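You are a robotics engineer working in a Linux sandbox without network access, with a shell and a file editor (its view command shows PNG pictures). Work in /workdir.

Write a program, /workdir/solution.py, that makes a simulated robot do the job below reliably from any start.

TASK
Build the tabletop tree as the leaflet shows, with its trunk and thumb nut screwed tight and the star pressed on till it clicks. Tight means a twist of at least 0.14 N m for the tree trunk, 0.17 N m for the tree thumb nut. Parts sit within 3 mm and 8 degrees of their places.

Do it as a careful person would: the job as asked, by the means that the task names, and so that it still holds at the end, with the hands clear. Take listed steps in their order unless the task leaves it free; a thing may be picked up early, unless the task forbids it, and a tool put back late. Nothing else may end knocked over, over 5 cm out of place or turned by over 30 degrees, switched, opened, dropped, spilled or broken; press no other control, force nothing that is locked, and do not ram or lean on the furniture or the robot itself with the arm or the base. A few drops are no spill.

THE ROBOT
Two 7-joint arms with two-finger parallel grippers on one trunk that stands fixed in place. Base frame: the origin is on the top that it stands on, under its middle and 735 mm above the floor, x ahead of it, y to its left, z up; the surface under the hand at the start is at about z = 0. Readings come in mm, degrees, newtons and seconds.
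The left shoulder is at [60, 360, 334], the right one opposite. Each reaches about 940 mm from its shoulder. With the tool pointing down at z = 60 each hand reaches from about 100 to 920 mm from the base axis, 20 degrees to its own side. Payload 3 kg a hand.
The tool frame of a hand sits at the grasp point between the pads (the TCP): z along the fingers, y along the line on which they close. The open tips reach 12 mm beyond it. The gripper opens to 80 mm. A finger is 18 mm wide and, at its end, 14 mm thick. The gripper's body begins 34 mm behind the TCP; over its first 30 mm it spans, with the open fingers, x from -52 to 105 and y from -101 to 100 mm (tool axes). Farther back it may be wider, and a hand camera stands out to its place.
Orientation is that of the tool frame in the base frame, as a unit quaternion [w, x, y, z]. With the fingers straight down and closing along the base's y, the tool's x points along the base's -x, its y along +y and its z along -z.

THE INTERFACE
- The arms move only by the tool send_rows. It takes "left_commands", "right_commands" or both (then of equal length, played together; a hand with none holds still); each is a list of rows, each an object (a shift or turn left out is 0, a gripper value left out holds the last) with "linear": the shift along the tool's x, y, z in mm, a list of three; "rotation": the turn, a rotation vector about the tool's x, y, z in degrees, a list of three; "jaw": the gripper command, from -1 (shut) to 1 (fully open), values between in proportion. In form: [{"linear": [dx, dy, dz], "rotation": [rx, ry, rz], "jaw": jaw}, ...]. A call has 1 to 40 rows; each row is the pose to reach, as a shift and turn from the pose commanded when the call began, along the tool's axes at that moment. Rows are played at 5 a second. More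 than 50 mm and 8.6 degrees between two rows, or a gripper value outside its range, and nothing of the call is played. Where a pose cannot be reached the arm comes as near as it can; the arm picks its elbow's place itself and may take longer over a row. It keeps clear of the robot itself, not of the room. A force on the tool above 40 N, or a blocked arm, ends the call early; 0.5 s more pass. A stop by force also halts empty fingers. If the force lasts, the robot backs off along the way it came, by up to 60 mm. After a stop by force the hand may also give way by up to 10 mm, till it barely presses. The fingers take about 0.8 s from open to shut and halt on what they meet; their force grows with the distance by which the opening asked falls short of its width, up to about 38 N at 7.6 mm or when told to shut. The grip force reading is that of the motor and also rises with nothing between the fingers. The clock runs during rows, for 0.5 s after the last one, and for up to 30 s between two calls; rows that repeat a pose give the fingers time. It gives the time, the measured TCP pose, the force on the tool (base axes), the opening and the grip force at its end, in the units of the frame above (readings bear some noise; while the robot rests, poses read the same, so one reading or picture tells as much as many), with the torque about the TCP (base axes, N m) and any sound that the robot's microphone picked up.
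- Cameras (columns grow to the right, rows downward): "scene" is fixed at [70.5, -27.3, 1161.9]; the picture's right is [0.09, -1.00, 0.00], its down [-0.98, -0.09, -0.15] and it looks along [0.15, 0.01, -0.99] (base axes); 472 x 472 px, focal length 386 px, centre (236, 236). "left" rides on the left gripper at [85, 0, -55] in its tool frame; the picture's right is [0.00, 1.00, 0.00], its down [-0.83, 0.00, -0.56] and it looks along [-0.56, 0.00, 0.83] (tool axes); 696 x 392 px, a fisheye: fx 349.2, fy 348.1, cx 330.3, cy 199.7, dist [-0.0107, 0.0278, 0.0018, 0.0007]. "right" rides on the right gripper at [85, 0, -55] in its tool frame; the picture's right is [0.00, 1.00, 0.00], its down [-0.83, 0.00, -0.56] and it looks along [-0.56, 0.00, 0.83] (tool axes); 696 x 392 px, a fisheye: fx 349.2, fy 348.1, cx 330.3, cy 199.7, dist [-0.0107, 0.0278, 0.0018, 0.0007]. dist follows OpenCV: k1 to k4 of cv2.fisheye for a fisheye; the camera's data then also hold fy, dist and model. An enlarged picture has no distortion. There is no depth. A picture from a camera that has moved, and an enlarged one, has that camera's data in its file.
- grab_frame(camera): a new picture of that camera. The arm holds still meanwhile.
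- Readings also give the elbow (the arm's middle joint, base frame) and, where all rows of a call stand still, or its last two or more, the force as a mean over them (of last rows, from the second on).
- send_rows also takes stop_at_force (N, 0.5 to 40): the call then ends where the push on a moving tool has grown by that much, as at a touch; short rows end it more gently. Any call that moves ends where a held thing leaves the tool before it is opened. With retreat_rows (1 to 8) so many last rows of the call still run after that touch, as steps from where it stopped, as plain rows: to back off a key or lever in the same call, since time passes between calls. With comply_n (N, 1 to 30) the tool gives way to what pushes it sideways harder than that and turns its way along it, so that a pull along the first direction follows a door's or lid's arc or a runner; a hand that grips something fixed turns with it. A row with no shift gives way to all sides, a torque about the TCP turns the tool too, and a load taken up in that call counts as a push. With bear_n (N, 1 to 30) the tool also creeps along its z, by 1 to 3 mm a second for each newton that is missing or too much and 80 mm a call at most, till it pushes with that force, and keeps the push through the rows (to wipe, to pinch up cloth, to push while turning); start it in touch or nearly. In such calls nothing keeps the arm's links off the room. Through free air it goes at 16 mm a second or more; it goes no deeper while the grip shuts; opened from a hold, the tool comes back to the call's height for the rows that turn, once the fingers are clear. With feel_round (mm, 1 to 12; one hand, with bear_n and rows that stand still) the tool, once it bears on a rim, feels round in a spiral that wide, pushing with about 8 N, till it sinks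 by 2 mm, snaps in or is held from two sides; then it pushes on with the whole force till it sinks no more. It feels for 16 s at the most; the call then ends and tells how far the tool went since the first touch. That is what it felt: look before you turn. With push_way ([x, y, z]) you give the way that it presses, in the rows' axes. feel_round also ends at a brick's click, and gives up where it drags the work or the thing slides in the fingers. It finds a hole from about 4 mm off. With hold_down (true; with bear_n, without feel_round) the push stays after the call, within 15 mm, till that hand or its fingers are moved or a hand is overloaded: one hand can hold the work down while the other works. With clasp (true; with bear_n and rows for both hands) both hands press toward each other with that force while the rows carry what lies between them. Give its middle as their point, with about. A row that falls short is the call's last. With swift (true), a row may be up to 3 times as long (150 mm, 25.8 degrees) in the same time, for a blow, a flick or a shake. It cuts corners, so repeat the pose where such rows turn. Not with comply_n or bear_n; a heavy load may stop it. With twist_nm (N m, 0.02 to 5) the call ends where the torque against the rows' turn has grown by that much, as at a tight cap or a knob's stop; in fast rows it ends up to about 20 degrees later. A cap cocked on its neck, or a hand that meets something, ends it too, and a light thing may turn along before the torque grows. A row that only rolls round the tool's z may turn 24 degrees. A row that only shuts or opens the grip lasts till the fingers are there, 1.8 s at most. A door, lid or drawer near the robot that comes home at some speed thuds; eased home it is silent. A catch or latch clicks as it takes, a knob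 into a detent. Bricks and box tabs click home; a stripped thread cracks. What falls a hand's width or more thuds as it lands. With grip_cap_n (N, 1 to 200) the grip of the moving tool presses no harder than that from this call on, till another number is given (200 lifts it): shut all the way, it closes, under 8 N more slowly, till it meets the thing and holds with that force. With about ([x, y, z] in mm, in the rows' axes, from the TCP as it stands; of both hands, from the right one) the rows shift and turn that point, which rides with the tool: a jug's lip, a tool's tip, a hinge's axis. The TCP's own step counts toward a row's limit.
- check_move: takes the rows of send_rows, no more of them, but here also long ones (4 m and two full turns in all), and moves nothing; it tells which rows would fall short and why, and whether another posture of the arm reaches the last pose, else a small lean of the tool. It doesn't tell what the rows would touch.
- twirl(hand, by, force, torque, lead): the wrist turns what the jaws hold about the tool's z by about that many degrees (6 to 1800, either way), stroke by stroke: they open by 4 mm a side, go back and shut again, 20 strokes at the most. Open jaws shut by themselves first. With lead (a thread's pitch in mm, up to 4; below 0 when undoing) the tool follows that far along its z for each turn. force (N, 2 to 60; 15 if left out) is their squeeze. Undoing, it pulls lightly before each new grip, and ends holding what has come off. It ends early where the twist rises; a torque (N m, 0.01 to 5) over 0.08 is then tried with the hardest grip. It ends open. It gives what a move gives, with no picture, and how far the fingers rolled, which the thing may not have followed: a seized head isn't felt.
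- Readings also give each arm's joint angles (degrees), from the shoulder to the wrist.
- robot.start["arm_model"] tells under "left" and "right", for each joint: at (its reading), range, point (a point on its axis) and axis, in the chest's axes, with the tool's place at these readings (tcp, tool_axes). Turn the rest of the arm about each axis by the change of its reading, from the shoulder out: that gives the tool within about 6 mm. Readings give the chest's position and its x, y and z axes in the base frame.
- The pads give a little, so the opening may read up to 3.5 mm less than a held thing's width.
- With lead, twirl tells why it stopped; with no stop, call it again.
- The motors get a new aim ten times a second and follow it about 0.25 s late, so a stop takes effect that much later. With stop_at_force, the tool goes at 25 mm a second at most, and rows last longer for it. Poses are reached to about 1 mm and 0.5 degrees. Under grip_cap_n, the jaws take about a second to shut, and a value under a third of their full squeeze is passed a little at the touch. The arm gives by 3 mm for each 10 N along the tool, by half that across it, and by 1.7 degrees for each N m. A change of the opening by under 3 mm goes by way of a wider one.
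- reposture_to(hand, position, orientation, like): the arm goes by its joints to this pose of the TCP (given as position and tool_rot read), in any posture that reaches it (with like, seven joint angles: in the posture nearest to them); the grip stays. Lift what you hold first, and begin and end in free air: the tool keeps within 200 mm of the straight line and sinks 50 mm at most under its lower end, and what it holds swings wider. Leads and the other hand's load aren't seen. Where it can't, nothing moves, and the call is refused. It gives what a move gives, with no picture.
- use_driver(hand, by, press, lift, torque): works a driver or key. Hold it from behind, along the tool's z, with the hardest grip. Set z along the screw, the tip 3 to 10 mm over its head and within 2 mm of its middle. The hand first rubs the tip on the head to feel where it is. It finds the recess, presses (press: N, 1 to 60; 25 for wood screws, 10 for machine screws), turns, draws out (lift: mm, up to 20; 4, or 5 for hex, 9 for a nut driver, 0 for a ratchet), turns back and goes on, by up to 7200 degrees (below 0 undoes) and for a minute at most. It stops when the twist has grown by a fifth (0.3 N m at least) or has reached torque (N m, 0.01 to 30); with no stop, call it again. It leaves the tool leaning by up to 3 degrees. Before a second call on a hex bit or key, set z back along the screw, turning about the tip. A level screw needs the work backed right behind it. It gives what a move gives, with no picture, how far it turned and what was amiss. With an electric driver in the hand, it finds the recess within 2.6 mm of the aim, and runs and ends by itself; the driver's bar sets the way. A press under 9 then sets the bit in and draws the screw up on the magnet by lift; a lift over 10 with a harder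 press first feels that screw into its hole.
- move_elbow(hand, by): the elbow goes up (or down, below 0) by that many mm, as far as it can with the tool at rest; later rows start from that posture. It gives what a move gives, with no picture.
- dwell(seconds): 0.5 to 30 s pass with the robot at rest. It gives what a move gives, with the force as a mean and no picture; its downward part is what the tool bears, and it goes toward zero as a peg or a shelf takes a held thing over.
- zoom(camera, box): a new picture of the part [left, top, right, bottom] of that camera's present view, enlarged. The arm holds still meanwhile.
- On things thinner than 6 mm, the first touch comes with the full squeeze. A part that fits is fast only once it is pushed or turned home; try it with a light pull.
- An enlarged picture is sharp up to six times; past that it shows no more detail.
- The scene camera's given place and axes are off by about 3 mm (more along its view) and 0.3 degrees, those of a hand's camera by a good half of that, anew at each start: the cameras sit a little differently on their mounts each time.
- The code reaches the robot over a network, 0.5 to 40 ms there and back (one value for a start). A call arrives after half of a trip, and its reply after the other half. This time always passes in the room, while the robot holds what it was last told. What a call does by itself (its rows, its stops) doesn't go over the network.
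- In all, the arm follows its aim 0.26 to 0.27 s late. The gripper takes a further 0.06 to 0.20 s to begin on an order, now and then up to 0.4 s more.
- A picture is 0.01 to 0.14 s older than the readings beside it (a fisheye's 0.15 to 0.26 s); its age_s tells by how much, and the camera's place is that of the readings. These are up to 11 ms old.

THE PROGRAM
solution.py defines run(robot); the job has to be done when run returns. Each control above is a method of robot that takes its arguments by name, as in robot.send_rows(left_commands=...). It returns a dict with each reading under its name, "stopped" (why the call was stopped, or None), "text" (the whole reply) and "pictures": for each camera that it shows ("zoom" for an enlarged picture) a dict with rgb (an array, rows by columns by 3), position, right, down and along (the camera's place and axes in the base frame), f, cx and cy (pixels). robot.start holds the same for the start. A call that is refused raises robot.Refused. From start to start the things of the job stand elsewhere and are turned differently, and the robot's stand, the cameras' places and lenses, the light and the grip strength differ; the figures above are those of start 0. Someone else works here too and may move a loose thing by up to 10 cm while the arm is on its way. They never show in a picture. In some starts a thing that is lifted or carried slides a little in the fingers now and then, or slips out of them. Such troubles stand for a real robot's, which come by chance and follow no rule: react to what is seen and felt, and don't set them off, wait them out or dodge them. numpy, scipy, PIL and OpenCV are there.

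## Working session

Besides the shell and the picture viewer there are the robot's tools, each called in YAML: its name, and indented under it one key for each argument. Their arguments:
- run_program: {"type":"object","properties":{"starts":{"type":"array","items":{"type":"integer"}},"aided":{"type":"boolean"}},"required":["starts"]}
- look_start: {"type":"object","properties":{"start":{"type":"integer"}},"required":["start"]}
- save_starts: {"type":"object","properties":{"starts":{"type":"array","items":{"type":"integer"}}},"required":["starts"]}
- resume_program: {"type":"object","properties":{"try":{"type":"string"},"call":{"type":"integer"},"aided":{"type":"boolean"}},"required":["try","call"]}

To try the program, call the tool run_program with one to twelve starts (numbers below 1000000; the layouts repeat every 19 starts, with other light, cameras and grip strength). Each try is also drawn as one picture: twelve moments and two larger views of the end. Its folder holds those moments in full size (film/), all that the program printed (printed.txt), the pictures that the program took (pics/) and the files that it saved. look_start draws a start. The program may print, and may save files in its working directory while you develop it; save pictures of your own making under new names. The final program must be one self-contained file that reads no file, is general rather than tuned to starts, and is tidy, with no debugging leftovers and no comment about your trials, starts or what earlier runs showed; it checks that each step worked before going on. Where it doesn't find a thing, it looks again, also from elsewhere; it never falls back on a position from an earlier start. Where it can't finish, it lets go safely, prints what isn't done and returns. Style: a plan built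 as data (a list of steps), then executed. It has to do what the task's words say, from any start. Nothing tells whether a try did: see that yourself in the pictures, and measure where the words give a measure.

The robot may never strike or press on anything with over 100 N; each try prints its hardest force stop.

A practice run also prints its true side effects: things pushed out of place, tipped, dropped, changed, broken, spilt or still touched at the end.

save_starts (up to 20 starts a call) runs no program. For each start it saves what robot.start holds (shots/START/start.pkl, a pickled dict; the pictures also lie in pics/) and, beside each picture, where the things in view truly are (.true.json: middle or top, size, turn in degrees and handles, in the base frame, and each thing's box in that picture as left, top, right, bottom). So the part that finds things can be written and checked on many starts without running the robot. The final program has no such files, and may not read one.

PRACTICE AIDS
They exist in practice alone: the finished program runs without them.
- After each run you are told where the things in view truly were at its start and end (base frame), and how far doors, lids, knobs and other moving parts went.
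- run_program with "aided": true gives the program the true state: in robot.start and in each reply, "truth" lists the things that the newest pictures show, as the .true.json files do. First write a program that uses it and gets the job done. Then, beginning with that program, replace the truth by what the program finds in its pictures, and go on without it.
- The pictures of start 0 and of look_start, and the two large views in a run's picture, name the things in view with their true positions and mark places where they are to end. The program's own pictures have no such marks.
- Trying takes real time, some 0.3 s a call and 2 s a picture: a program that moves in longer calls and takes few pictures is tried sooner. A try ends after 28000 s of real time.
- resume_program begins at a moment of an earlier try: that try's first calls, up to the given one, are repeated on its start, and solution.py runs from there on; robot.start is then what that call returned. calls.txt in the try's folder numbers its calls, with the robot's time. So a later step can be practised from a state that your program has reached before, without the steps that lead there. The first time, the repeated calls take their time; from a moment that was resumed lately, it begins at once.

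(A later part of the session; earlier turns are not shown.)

View /workdir/tmp/ov0.png

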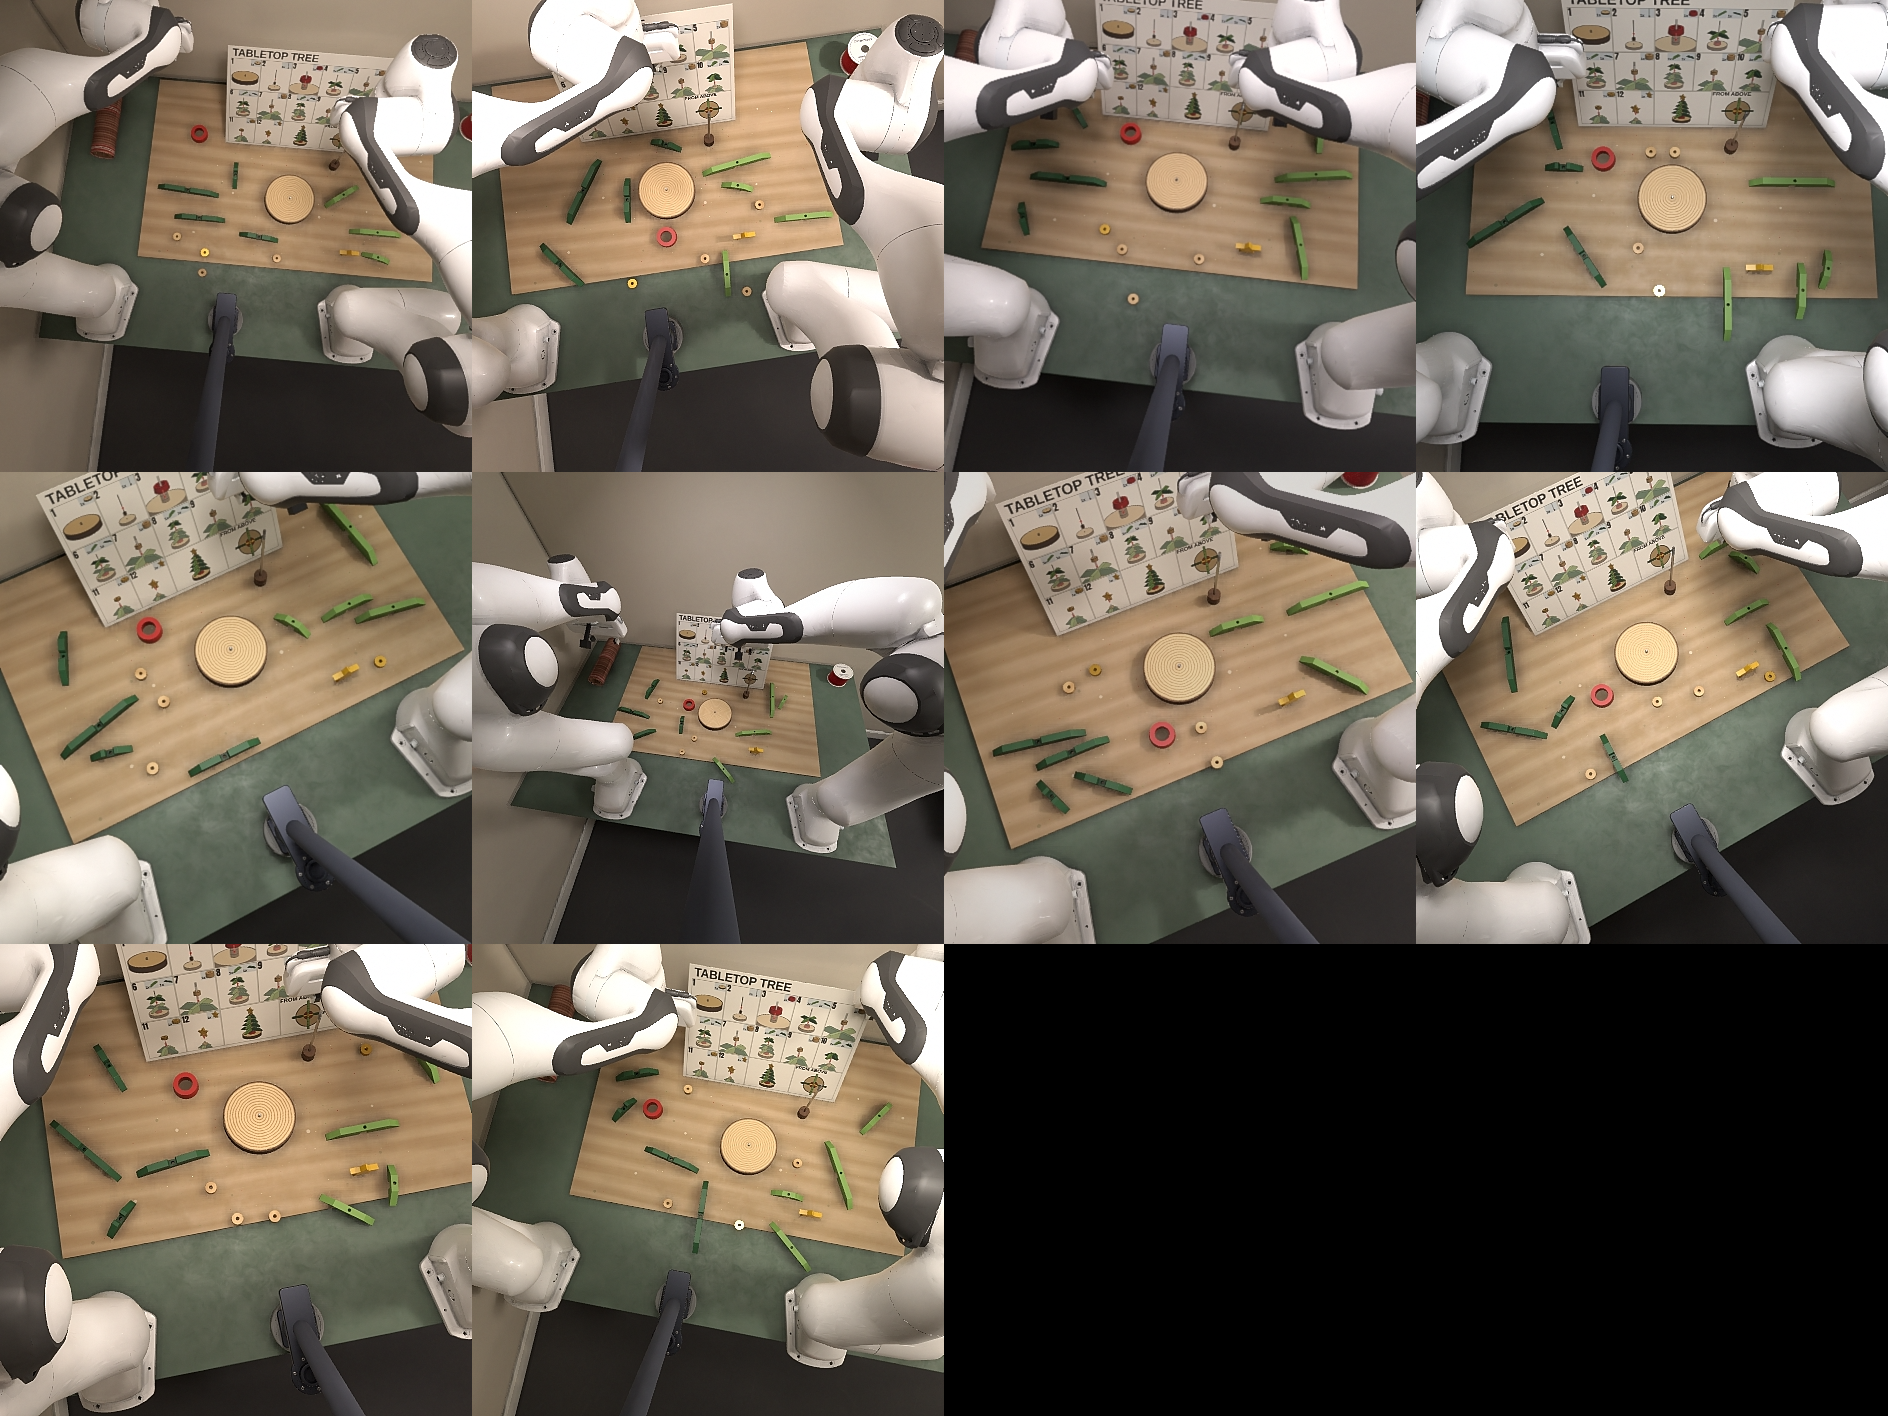

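View /workdir/tmp/ov1.png

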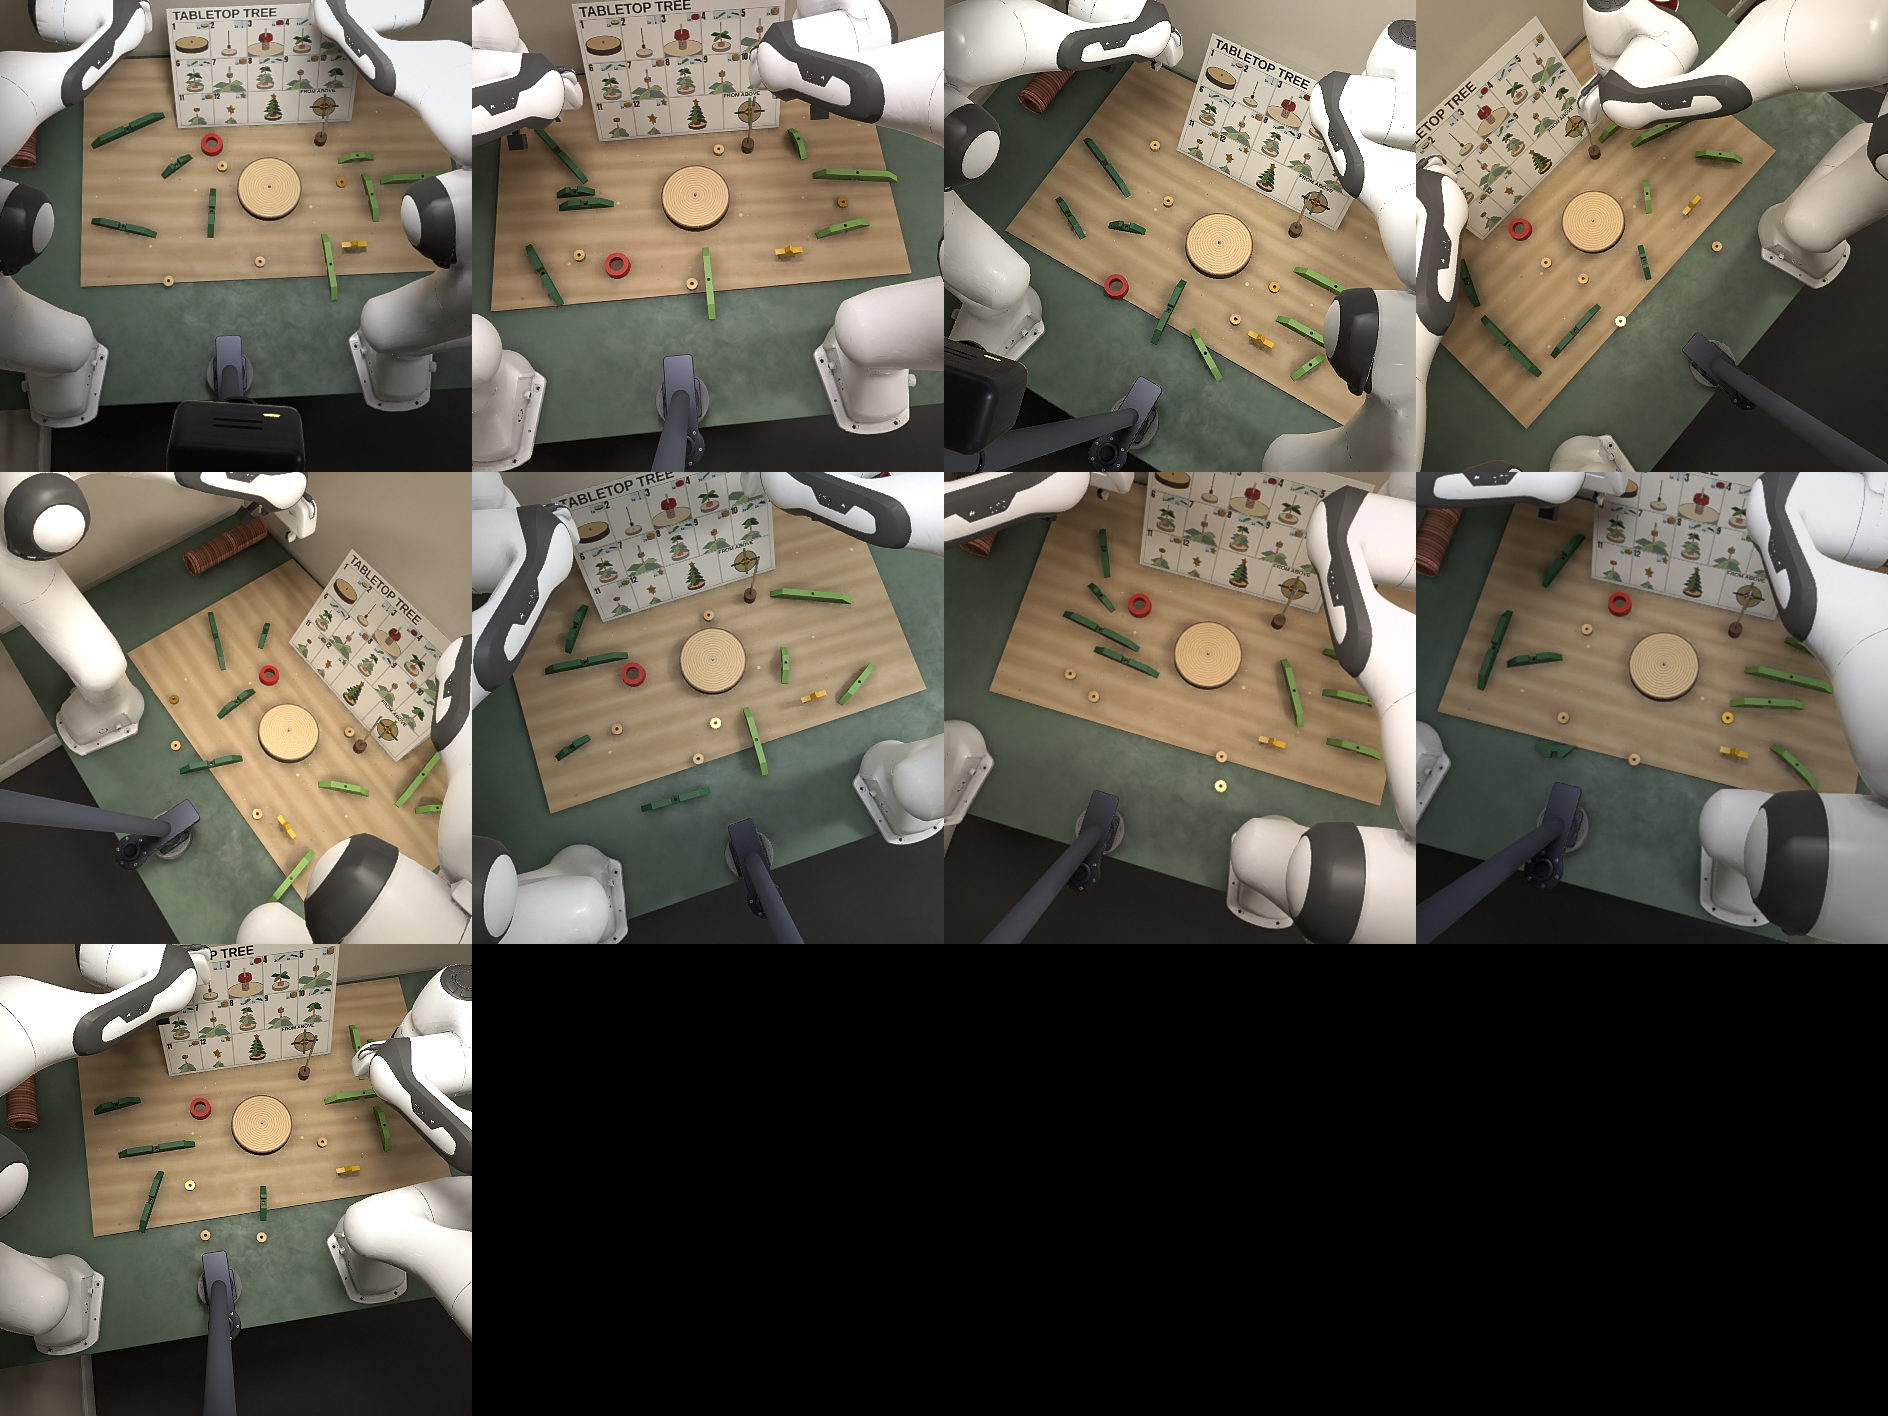

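```bash
cd /workdir; cat > dev.py <<'E'
import numpy as np, cv2, pickle, time
from scipy.spatial.transform import Rotation as Rot
def quatR(q): return Rot.from_quat([q[1],q[2],q[3],q[0]]).as_matrix()
def Rquat(R):
    q=Rot.from_matrix(R).as_quat(); return [float(q[3]),float(q[0]),float(q[1]),float(q[2])]
DOWN=np.diag([-1.,1,-1])
def Rz(a): return Rot.from_euler('z',a,degrees=True).as_matrix()
def Ry(a): return Rot.from_euler('y',a,degrees=True).as_matrix()
def Rx(a): return Rot.from_euler('x',a,degrees=True).as_matrix()
def down(yaw,pitch=0): return Rz(yaw)@DOWN@Ry(pitch)
class Bot:
    def __init__(s,robot): s.r=robot; s.last=robot.start; s.n=0
    def pose(s,h): return np.array(s.last[h+'_position'],float),quatR(s.last[h+'_tool_rot'])
    def rows(s,h,p,R=None,step=45,turn=8,jaw=None):
        p0,R0=s.pose(h)
        if R is None: R=R0
        d=R0.T@(np.array(p,float)-p0); rv=Rot.from_matrix(R0.T@R).as_rotvec(degrees=True)
        n=max(1,int(np.ceil(max(np.linalg.norm(d)/step,np.linalg.norm(rv)/turn))))
        rows=[dict(linear=(d*(i+1)/n).tolist(),rotation=(rv*(i+1)/n).tolist()) for i in range(n)]
        if jaw is not None:
            for r in rows: r['jaw']=jaw
        return rows
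    def call(s,name,**k):
        r=getattr(s.r,name)(**k)
        if 'left_position' in r: s.last=r
        return r
    def send(s,h,rows,**k): return s.call('send_rows',**{h+'_commands':rows},**k)
    def go(s,h,p,R=None,step=45,turn=8,jaw=None,**k):
        while True:
            rows=s.rows(h,p,R,step,turn,jaw)
            r=s.send(h,rows[:40],**k)
            if len(rows)<=40 or r['stopped']: return r
    def say(s,tag,h):
        r=s.last
        p,R=s.pose(h)
        print(tag,'t',r['t'],p,'yaw %.1f'%np.degrees(np.arctan2(-R[1,0],-R[0,0])),'F',r[h+'_wrist_force'],'T',r[h+'_ft_torque'],'gap',r[h+'_finger_gap'],r[h+'_finger_force'],'stop',r['stopped'])
    def save(s,name,pic):
        cv2.imwrite(name+'.png',pic['rgb'][:,:,::-1])
E
cat > solution.py <<'E'
import sys; sys.path.insert(0,'/workdir')
from dev import *
def run(robot):
    b=Bot(robot)
    r=b.go('right',[330,-480,350])
    print(r['text']); print(r.keys(), r['pictures'].keys())
    r=b.go('left',[430,300,350])
    r=robot.grab_frame(camera='scene'); print(r['text'])
    r=robot.zoom(camera='scene',box=[220,35,400,160]); print(r['text']); print({k:v for k,v in r['pictures']['zoom'].items() if k!='rgb'},r['pictures']['zoom']['rgb'].shape)
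    for bx in ([225,50,305,130],[300,50,380,130],[225,85,305,165],[300,85,380,165]):
        robot.zoom(camera='scene',box=bx)
    r=b.go('right',[400,-160,330],down(0,25))
    print(r['text'])
    r=robot.grab_frame(camera='right')
    for bx in ([150,0,550,300],[150,100,350,300],[330,100,530,300],[150,0,350,200],[330,0,530,200]):
        r=robot.zoom(camera='right',box=bx); print({k:v for k,v in r['pictures']['zoom'].items() if k!='rgb'},r['pictures']['zoom']['rgb'].shape)
E
```

```text
(no output)
```

run_program:
  starts: [0]

```text
start 0: the program ran to its end; ended at 6 s after 15 calls; force stops 0; side effects: none; picture: runs/003_start0/film.png
truly, at the start (base frame, mm): tree collar middle [557.0, 133.0, 19.0], turned -65.0 degrees; longest dark bough middle [372.0, 149.0, 22.0], turned 86.0 degrees; longest pale bough middle [428.0, -481.0, 22.0], turned -122.0 degrees; wooden bead middle [128.0, 81.0, 7.0], turned -86.0 degrees; long dark bough middle [290.0, 105.0, 22.0], turned -90.0 degrees; long pale bough middle [290.0, -425.0, 22.0], turned -90.0 degrees; wooden bead middle [228.0, 166.0, 16.0], turned -114.0 degrees; short dark bough middle [248.0, -77.0, 22.0], turned 85.0 degrees; short pale bough middle [396.0, -320.0, 22.0], turned -54.0 degrees; wooden bead middle [189.0, -135.0, 16.0], turned 143.0 degrees; shortest dark bough middle [434.0, 9.0, 22.0], turned -179.0 degrees; shortest pale bough middle [216.0, -429.0, 22.0], turned 77.0 degrees; tree trunk middle [490.0, -290.0, 108.0], turned -90.0 degrees; tree thumb nut middle [188.0, 79.0, 14.0], turned 27.0 degrees; tree star middle [220.0, -340.0, 45.0], turned -90.0 degrees; leaflet middle [634.0, -160.0, 142.0], turned -90.0 degrees
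truly, at the end (base frame, mm): tree collar middle [557.0, 133.0, 19.0], turned -65.0 degrees; longest dark bough middle [372.0, 149.0, 22.0], turned 86.0 degrees; longest pale bough middle [428.0, -481.0, 22.0], turned -122.0 degrees; wooden bead middle [128.0, 81.0, 7.0], turned -86.0 degrees; long dark bough middle [290.0, 105.0, 22.0], turned -90.0 degrees; long pale bough middle [290.0, -425.0, 22.0], turned -90.0 degrees; wooden bead middle [228.0, 166.0, 16.0], turned -114.0 degrees; short dark bough middle [248.0, -77.0, 22.0], turned 85.0 degrees; short pale bough middle [396.0, -320.0, 22.0], turned -54.0 degrees; wooden bead middle [189.0, -135.0, 16.0], turned 143.0 degrees; shortest dark bough middle [434.0, 9.0, 22.0], turned -179.0 degrees; shortest pale bough middle [216.0, -429.0, 22.0], turned 77.0 degrees; tree trunk middle [490.0, -290.0, 108.0], turned -90.0 degrees; tree thumb nut middle [188.0, 79.0, 14.0], turned 27.0 degrees; tree star middle [220.0, -340.0, 45.0], turned -90.0 degrees; round log base middle [370.0, -160.0, 27.0], turned -90.0 degrees
 'right_elbow', "right joints allow a turn about the tool's z of", 'chest position', 'chest axes', 'pictures']) dict_keys([])
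taken
2.62 times; it has an f, cx and cy of its own
{'position': array([  70.5,  -27.3, 1161.9]), 'right': array([ 0.0865, -0.9963,  0.    ]), 'down': array([-0.985 , -0.0855, -0.1496]), 'along': array([ 0.1491,  0.0129, -0.9887]), 'f': 1012.0, 'cx': 42.0, 'cy': 599.2, 'age_s': 0.059} (472, 472, 3)
t: 5.8
left_position: [429.5, 299.8, 349.9]
left_tool_rot: [0.0, 0.0, 1.0, 0.0]
left_wrist_force: [0.5, 0.0, 0.6]
left_ft_torque: [0.01, -0.04, 0.01]
left_finger_gap: 80.0
left_finger_force: 0.0
left_joint angles: [7.1, -31.8, 2.0, 147.0, 1.2, 64.7, 8.3]
left_elbow: [-36.5, 367.2, 644.4]
right_position: [400.2, -161.3, 331.4]
right_tool_rot: [-0.216, 0.0, 0.976, -0.001]
right_wrist_force: [-0.3, -0.3, 0.0]
right_ft_torque: [0.0, 0.0, -0.03]
right_finger_gap: 80.2
right_finger_force: 0.2
right_joint angles: [10.1, -12.8, 14.2, 130.2, 12.6, 85.7, 19.7]
right_elbow: [64.9, -340.9, 658.6]
right joints allow a turn about the tool's z of: [100.0, -230.0]
chest position: [-0.1, 0.0, 333.9]
chest axes: [[1.0, 0.0002, 0.0], [-0.0002, 1.0, 0.0], [0.0, 0.0, 1.0]]
{'position': array([ 345.6, -161.2,  416.6]), 'right': array([-5.0e-04,  1.0e+00, -1.2e-03]), 'down': array([9.866e-01, 6.000e-04, 1.628e-01]), 'along': array([ 0.1628, -0.0012, -0.9866]), 'f': 470.4, 'cx': 304.1, 'cy': 445.4, 'age_s': 0.16} (696, 696, 3)
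{'position': array([ 345.5, -161.3,  416.6]), 'right': array([-3.e-04,  1.e+00, -1.e-03]), 'down': array([9.866e-01, 4.000e-04, 1.628e-01]), 'along': array([ 1.628e-01, -9.000e-04, -9.866e-01]), 'f': 1067.0, 'cx': 629.8, 'cy': 346.9, 'age_s': 0.167} (696, 696, 3)
{'position': array([ 345.5, -161.3,  416.6]), 'right': array([ 0.e+00,  1.e+00, -7.e-04]), 'down': array([9.866e-01, 1.000e-04, 1.629e-01]), 'along': array([ 1.630e-01, -7.000e-04, -9.866e-01]), 'f': 1042.0, 'cx': 2.0, 'cy': 346.7, 'age_s': 0.184} (696, 696, 3)
{'position': array([ 345.5, -161.3,  416.6]), 'right': array([ 3.e-04,  1.e+00, -4.e-04]), 'down': array([ 9.866e-01, -2.000e-04,  1.630e-01]), 'along': array([ 1.630e-01, -5.000e-04, -9.866e-01]), 'f': 967.0, 'cx': 630.0, 'cy': 695.0, 'age_s': 0.19} (696, 696, 3)
{'position': array([ 345.5, -161.2,  416.5]), 'right': array([ 7.e-04,  1.e+00, -3.e-04]), 'down': array([ 9.866e-01, -6.000e-04,  1.630e-01]), 'along': array([ 1.630e-01, -5.000e-04, -9.866e-01]), 'f': 942.4, 'cx': 2.0, 'cy': 695.0, 'age_s': 0.164} (696, 696, 3)
```

```bash
cd /workdir; ls runs/003_start0 runs/003_start0/pics; head -c 2500 runs/003_start0/printed.txt; cat runs/003_start0/calls.txt
```

```text
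runs/003_start0:
calls.txt
film
film.png
pics
printed.txt
solution.py

runs/003_start0/pics:
000_left.json
000_left.png
000_right.json
000_right.png
000_scene.json
000_scene.png
003_scene.json
003_scene.png
004_zoom.json
004_zoom.png
005_zoom.json
005_zoom.png
006_zoom.json
006_zoom.png
007_zoom.json
007_zoom.png
008_zoom.json
008_zoom.png
010_right.json
010_right.png
011_zoom.json
011_zoom.png
012_zoom.json
012_zoom.png
013_zoom.json
013_zoom.png
014_zoom.json
014_zoom.png
015_zoom.json
015_zoom.png
t: 1.8
left_position: [612.9, 219.5, 329.3]
left_tool_rot: [0.0, 0.0, 1.0, 0.0]
left_wrist_force: [-0.4, -1.0, 0.7]
left_ft_torque: [0.0, -0.03, 0.0]
left_finger_gap: 80.0
left_finger_force: 0.0
left_joint angles: [9.0, 4.1, 5.3, 113.9, -0.4, 62.1, 14.5]
left_elbow: [164.0, 336.4, 642.7]
right_position: [329.0, -478.6, 349.7]
right_tool_rot: [0.001, -0.001, 1.0, 0.002]
right_wrist_force: [0.1, 0.7, 0.0]
right_ft_torque: [0.01, 0.02, 0.01]
right_finger_gap: 80.2
right_finger_force: 0.1
right_joint angles: [-8.5, -50.3, -13.3, 157.8, -10.5, 72.0, -13.9]
right_elbow: [-131.1, -349.0, 599.4]
right joints allow a turn about the tool's z of: [200.0, -240.0]
chest position: [-0.1, 0.0, 333.9]
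chest axes: [[1.0, -0.0001, 0.0], [0.0001, 1.0, 0.0], [0.0, 0.0, 1.0]]
dict_keys(['stopped', 'text', 't', 'left_position', 'left_tool_rot', 'left_wrist_force', 'left_ft_torque', 'left_finger_gap', 'left_finger_force', 'left_joint angles', 'left_elbow', 'right_position', 'right_tool_rot', 'right_wrist_force', 'right_ft_torque', 'right_finger_gap', 'right_finger_force', 'right_joint angles', 'right_elbow', "right joints allow a turn about the tool's z of", 'chest position', 'chest axes', 'pictures']) dict_keys([])
taken
2.62 times; it has an f, cx and cy of its own
{'position': array([  70.5,  -27.3, 1161.9]), 'right': array([ 0.0865, -0.9963,  0.    ]), 'down': array([-0.985 , -0.0855, -0.1496]), 'along': array([ 0.1491,  0.0129, -0.9887]), 'f': 1012.0, 'cx': 42.0, 'cy': 599.2, 'age_s': 0.059} (472, 472, 3)
t: 5.8
left_position: [429.5, 299.8, 349.9]
left_tool_rot: [0.0, 0.0, 1.0, 0.0]
left_wrist_force: [0.5, 0.0, 0.6]
left_ft_torque: [0.01, -0.04, 0.01]
left_finger_gap: 80.0
left_finger_force: 0.0
left_joint angles: [7.1, -31.8, 2.0, 147.0, 1.2, 64.7, 8.3]
left_elbow: [-36.5, 367.2, 644.4]
right_position: [400.2, -161.3, 331.4]
right_tool_rot: [-0.216, 0.0, 0.976, -0.001]
right_wrist_force: [-0.3, -0.3, 0.0]
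right_ft_torque: [0.0, 0.0, -0.03]
right_finger_gap: 80.2
right_finger_force: 0.2
right_joint angles: [10.1, -12.8, 14.2, 130.2, 12.6, 85.7, 19.7]
right_elbow: [64.9, -340.9, 658.6]
right joints allow a turn about the tool's z of: [100.0, -230.0]
chest position: [-0.1, 0.0, 333.9]
chest axes: [[1.0, 0.0002, 0.0], [-0.0002, 1.0, 0.0], [0.0, 0.0, 1.0]]
{'position': array([ 345.6, -161.2,  416.6]), 'right': array([-5.0e-04,  1.0e+00, -1.2e-03]), 'down': array([9.866e-01, 6.000e-04, 1.628e-01]), 'along': array([ 0.1628, -0.0012, -0.9866]), 'f': 470.4, 'cx': 304.1, 'cy': 445.1 1.8 s send_rows
2 3.4 s send_rows
3 3.4 s grab_frame
4 3.4 s zoom
5 3.4 s zoom
6 3.5 s zoom
7 3.5 s zoom
8 3.5 s zoom
9 5.8 s send_rows
10 5.8 s grab_frame
11 5.9 s zoom
12 5.9 s zoom
13 6.0 s zoom
14 6.0 s zoom
15 6.0 s zoom
```

View /workdir/runs/003_start0/pics/004_zoom.png

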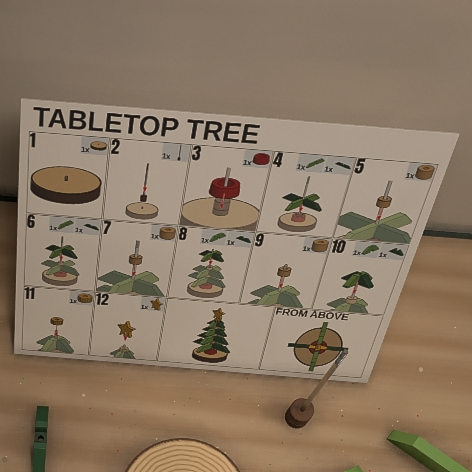

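View /workdir/runs/003_start0/pics/010_right.png

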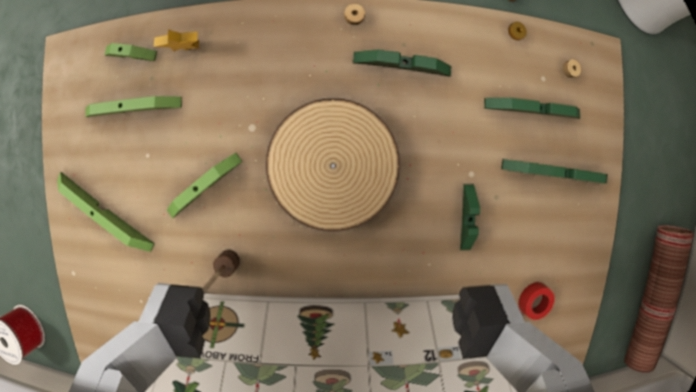

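View /workdir/runs/003_start0/pics/014_zoom.png

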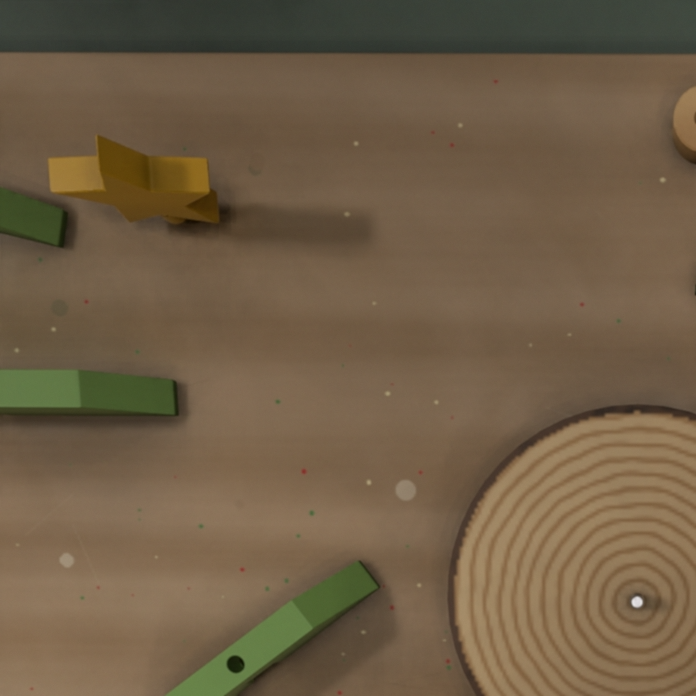

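View /workdir/runs/003_start0/film.png

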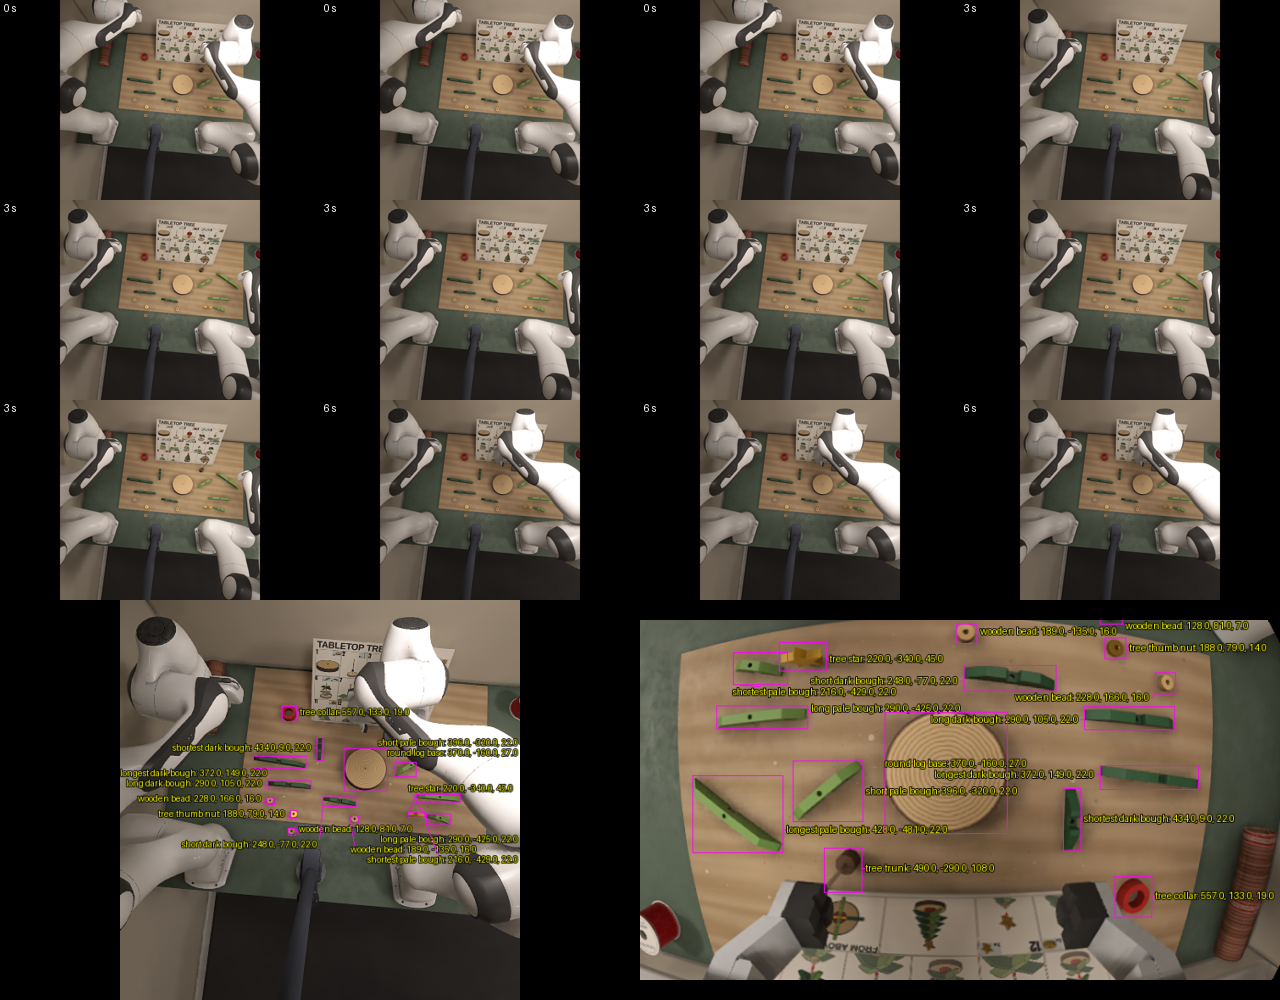

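```bash
cd /workdir; cat > mont.py <<'E'
import sys,cv2,numpy as np
out=sys.argv[1]; nc=int(sys.argv[2]); w=int(sys.argv[3]); fs=sys.argv[4:]
ims=[cv2.imread(f) for f in fs]
ims=[cv2.resize(i,(w,int(i.shape[0]*w/i.shape[1])),interpolation=cv2.INTER_AREA if i.shape[1]>w else cv2.INTER_CUBIC) for i in ims]
h=max(i.shape[0] for i in ims)
ims=[np.pad(i,((0,h-i.shape[0]),(0,0),(0,0))) for i in ims]
for i,f in zip(ims,fs): cv2.putText(i,f.split('/')[-1][:-4],(3,14),0,0.5,(255,255,255),1)
while len(ims)%nc: ims.append(ims[0]*0)
cv2.imwrite(out,np.vstack([np.hstack(ims[i:i+nc]) for i in range(0,len(ims),nc)]))
E
python3 mont.py tmp/m.png 2 700 runs/003_start0/pics/00[5678]_zoom.png
```

```text
(no output)
```

View /workdir/tmp/m.png

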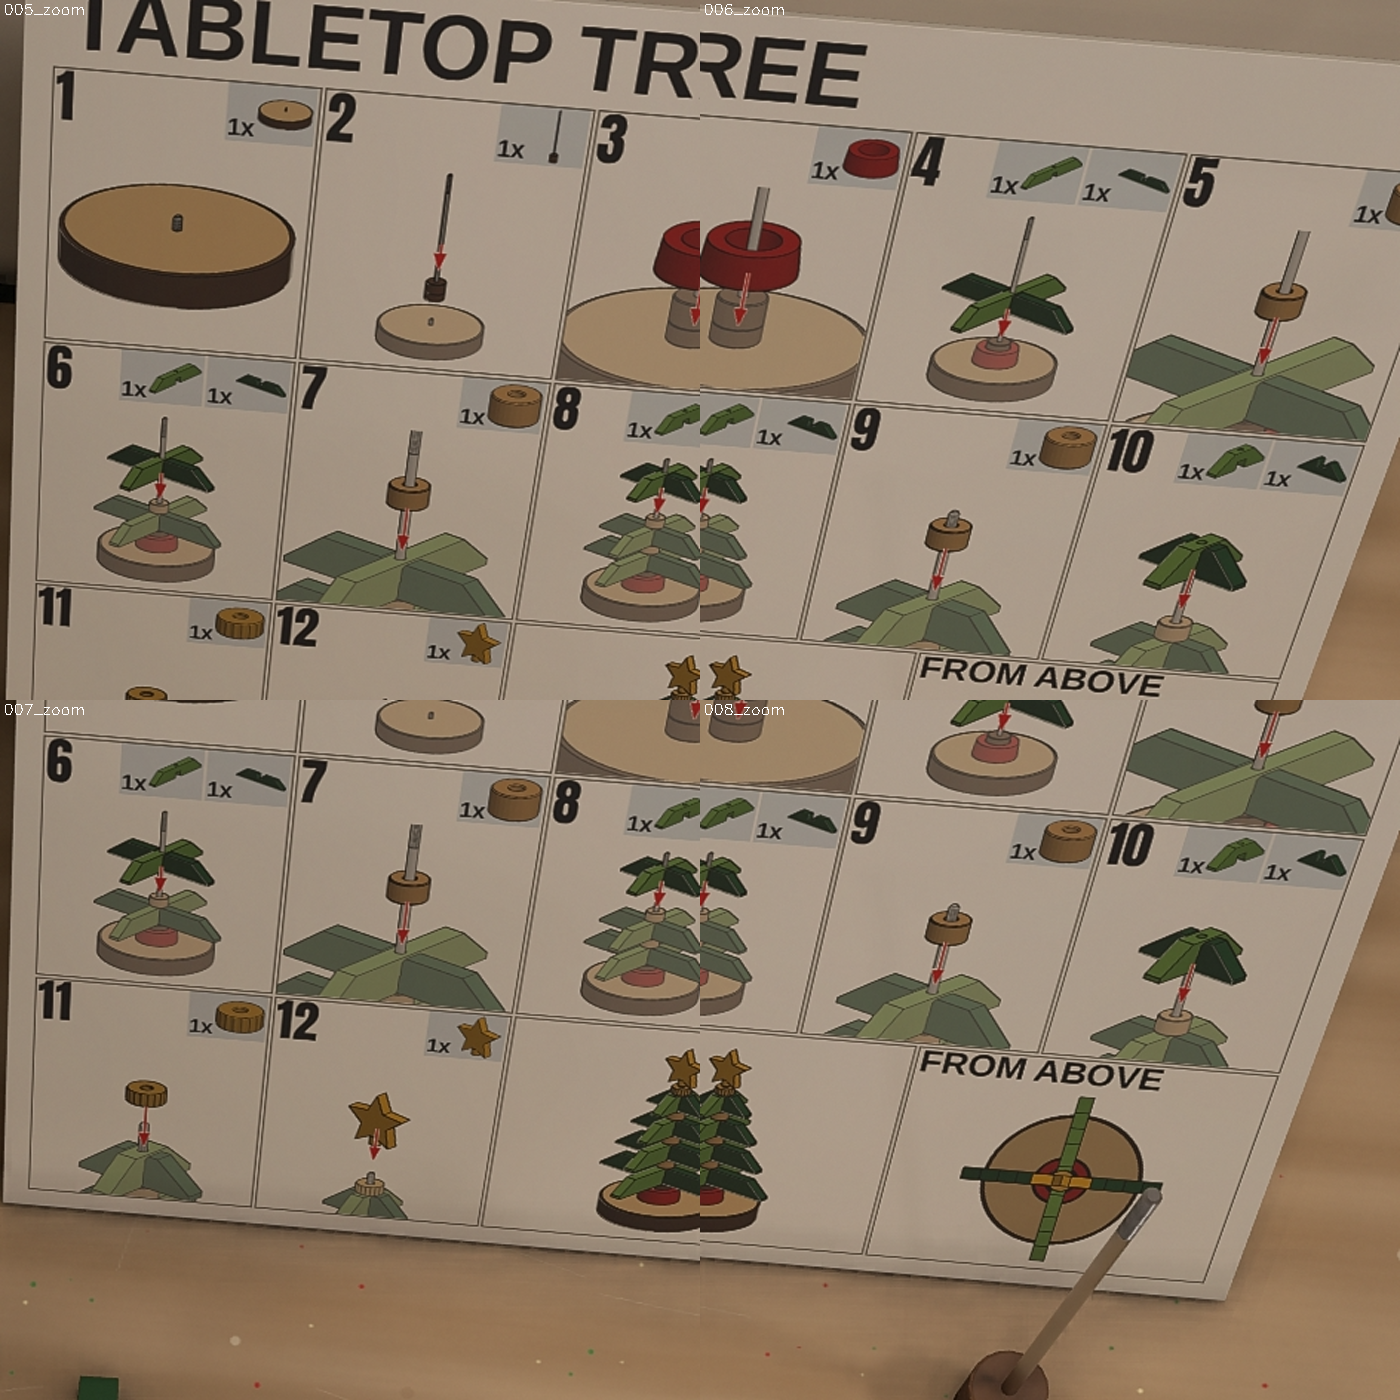

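```bash
cd /workdir; cat >> dev.py <<'E'
def project(pic,P):
    d=np.atleast_2d(P)-pic['position']
    x,y,z=d@pic['right'],d@pic['down'],d@pic['along']
    if pic.get('model')=='fisheye':
        r=np.hypot(x,y)+1e-9; th=np.arctan2(r,z); k=pic['dist']
        td=th*(1+k[0]*th**2+k[1]*th**4+k[2]*th**6+k[3]*th**8)
        return np.stack([pic['f']*td*x/r+pic['cx'],pic['fy']*td*y/r+pic['cy']],-1)
    return np.stack([pic['f']*x/z+pic['cx'],pic['f']*y/z+pic['cy']],-1)
def zoom_at(b,h,P,half,pic=None):
    if pic is None: pic=b.r.grab_frame(camera=h)['pictures'][h]
    u,v=project(pic,P)[0]; H,W=pic['rgb'].shape[:2]
    u=min(max(u,half),W-half); v=min(max(v,half),H-half)
    return b.r.zoom(camera=h,box=[int(u-half),int(v-half),int(u+half),int(v+half)])['pictures']['zoom']
def look_pose(P,dist,yaw,elev):
    """camera looks at P from dist, heading yaw (0: along +x), elev below horizontal; camera above the fingers when level"""
    R=Rz(yaw)@DOWN@Ry(90-elev+34.3)  # camera up
    R=Rz(yaw+180)@DOWN@Ry(34.3+(90-elev))
    al=R@np.array([-0.5639,0,0.8258])
    cam=np.array(P)-al*dist
    return cam-R@np.array([85,0,-55.]),R
E
cat > solution.py <<'E'
import sys; sys.path.insert(0,'/workdir')
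from dev import *
def run(robot):
    b=Bot(robot)
    # trunk top from the side
    b.go('right',[400,-290,330])
    b.go('right',[420,-290,200],down(0,-25)); b.say('a','right')
    pic=robot.grab_frame(camera='right')['pictures']['right']
    zoom_at(b,'right',[490,-290,190],60,pic)
    zoom_at(b,'right',[490,-290,30],50,pic)
    b.go('right',[380,-290,200],down(0,-25))
    b.go('right',[380,-290,120],down(0,-25)); b.say('a','right')
    pic=robot.grab_frame(camera='right')['pictures']['right']
    zoom_at(b,'right',[490,-290,30],60,pic)
    b.go('right',[340,-160,130],down(0,-25))
    b.go('right',[340,-160,70],down(0,-25)); b.say('a','right')
    pic=robot.grab_frame(camera='right')['pictures']['right']
    zoom_at(b,'right',[370,-160,40],55,pic)
    b.go('right',[340,-160,200],down(0,0))
    b.go('right',[300,-160,200],down(-90,0))
    b.go('right',[250,-300,200],down(-150,0))
    b.go('right',[260,-320,110],down(-150,-20)); b.say('a','right')
    pic=robot.grab_frame(camera='right')['pictures']['right']
    zoom_at(b,'right',[220,-340,40],100,pic)
    b.go('right',[300,-250,250],down(-90,0))
    # left: boughs
    b.go('left',[350,149,200],down(0,0))
    b.go('left',[340,149,70],down(0,-20)); b.say('a','left')
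    pic=robot.grab_frame(camera='left')['pictures']['left']
    zoom_at(b,'left',[372,149,22],190,pic)
    b.go('left',[340,149,200],down(0,0))
    b.go('left',[200,100,200],down(0,0))
    b.go('left',[200,100,70],down(0,0)); b.say('a','left')
    pic=robot.grab_frame(camera='left')['pictures']['left']
    zoom_at(b,'left',[188,79,14],60,pic)
    zoom_at(b,'left',[228,166,14],60,pic)
    b.go('left',[200,100,300],down(0,0))
    # gripper from the side
    b.go('right',[330,-200,250],down(0,0))
    b.go('left',[330,130,260],down(-90,-55.7)); b.say('a','left')
    pic=robot.grab_frame(camera='left')['pictures']['left']
    p,_=b.pose('right')
    zoom_at(b,'left',p+[0,0,70],150,pic)
    b.go('right',[330,-200,250],down(90,0))
    zoom_at(b,'left',p+[0,0,70],150,pic)
    b.go('right',[330,-200,250],down(-90,0))
    zoom_at(b,'left',p+[0,0,70],150,pic)
E
```

```text
(no output)
```

run_program:
  starts: [0]

```text
start 0: the program ran to its end; ended at 41 s after 39 calls; force stops 0; side effects: none; picture: runs/004_start0/film.png
truly, at the start (base frame, mm): tree collar middle [557.0, 133.0, 19.0], turned -65.0 degrees; longest dark bough middle [372.0, 149.0, 22.0], turned 86.0 degrees; longest pale bough middle [428.0, -481.0, 22.0], turned -122.0 degrees; wooden bead middle [128.0, 81.0, 7.0], turned -86.0 degrees; long dark bough middle [290.0, 105.0, 22.0], turned -90.0 degrees; long pale bough middle [290.0, -425.0, 22.0], turned -90.0 degrees; wooden bead middle [228.0, 166.0, 16.0], turned -114.0 degrees; short dark bough middle [248.0, -77.0, 22.0], turned 85.0 degrees; short pale bough middle [396.0, -320.0, 22.0], turned -54.0 degrees; wooden bead middle [189.0, -135.0, 16.0], turned 143.0 degrees; shortest dark bough middle [434.0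, 9.0, 22.0], turned -179.0 degrees; shortest pale bough middle [216.0, -429.0, 22.0], turned 77.0 degrees; tree trunk middle [490.0, -290.0, 108.0], turned -90.0 degrees; tree thumb nut middle [188.0, 79.0, 14.0], turned 27.0 degrees; tree star middle [220.0, -340.0, 45.0], turned -90.0 degrees; leaflet middle [634.0, -160.0, 142.0], turned -90.0 degrees
truly, at the end (base frame, mm): tree collar middle [557.0, 133.0, 19.0], turned -65.0 degrees; longest dark bough middle [372.0, 149.0, 22.0], turned 86.0 degrees; longest pale bough middle [428.0, -481.0, 22.0], turned -122.0 degrees; wooden bead middle [128.0, 81.0, 7.0], turned -86.0 degrees; long dark bough middle [290.0, 105.0, 22.0], turned -90.0 degrees; long pale bough middle [290.0, -425.0, 22.0], turned -90.0 degrees; wooden bead middle [228.0, 166.0, 16.0], turned -114.0 degrees; short dark bough middle [248.0, -77.0, 22.0], turned 85.0 degrees; short pale bough middle [396.0, -320.0, 22.0], turned -54.0 degrees; wooden bead middle [189.0, -135.0, 16.0], turned 143.0 degrees; shortest dark bough middle [434.0, 9.0, 22.0], turned -179.0 degrees; shortest pale bough middle [216.0, -429.0, 22.0], turned 77.0 degrees; tree trunk middle [490.0, -290.0, 108.0], turned -90.0 degrees; tree thumb nut middle [188.0, 79.0, 14.0], turned 27.0 degrees; tree star middle [220.0, -340.0, 45.0], turned -90.0 degrees; round log base middle [370.0, -160.0, 27.0], turned -90.0 degrees
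a t 2.9 [ 419.1 -289.7  199.5] yaw 0.2 F [-0.6, -0.9, -0.1] T [0.02, 0.0, 0.02] gap 80.2 0.2 stop None
a t 5.2 [ 380.6 -290.   119.5] yaw 0.1 F [0.4, 0.9, -0.5] T [0.01, 0.03, 0.04] gap 80.2 0.1 stop None
a t 8.0 [ 339.  -161.2   70.4] yaw 0.2 F [1.3, 0.7, 2.0] T [-0.02, 0.03, -0.02] gap 80.2 0.0 stop None
a t 15.2 [ 265.1 -282.4  150.9] yaw -137.8 F [-0.1, -0.4, 0.2] T [0.0, -0.01, 0.0] gap 80.2 0.1 stop None
a t 21.9 [339.3 148.   69.7] yaw -0.2 F [0.6, -0.5, -0.4] T [0.01, 0.02, 0.0] gap 80.0 0.1 stop None
a t 25.6 [198.8  99.5  70.6] yaw -0.2 F [0.5, -0.5, 0.8] T [-0.01, -0.03, 0.0] gap 80.0 0.0 stop None
a t 32.6 [261.1 113.3 280.7] yaw -36.8 F [-0.1, -0.2, -0.3] T [-0.05, -0.04, -0.02] gap 80.0 0.0 stop None
```

```bash
cd /workdir; python3 mont.py tmp/m.png 4 450 runs/004_start0/pics/*_zoom.png
```

```text
(no output)
```

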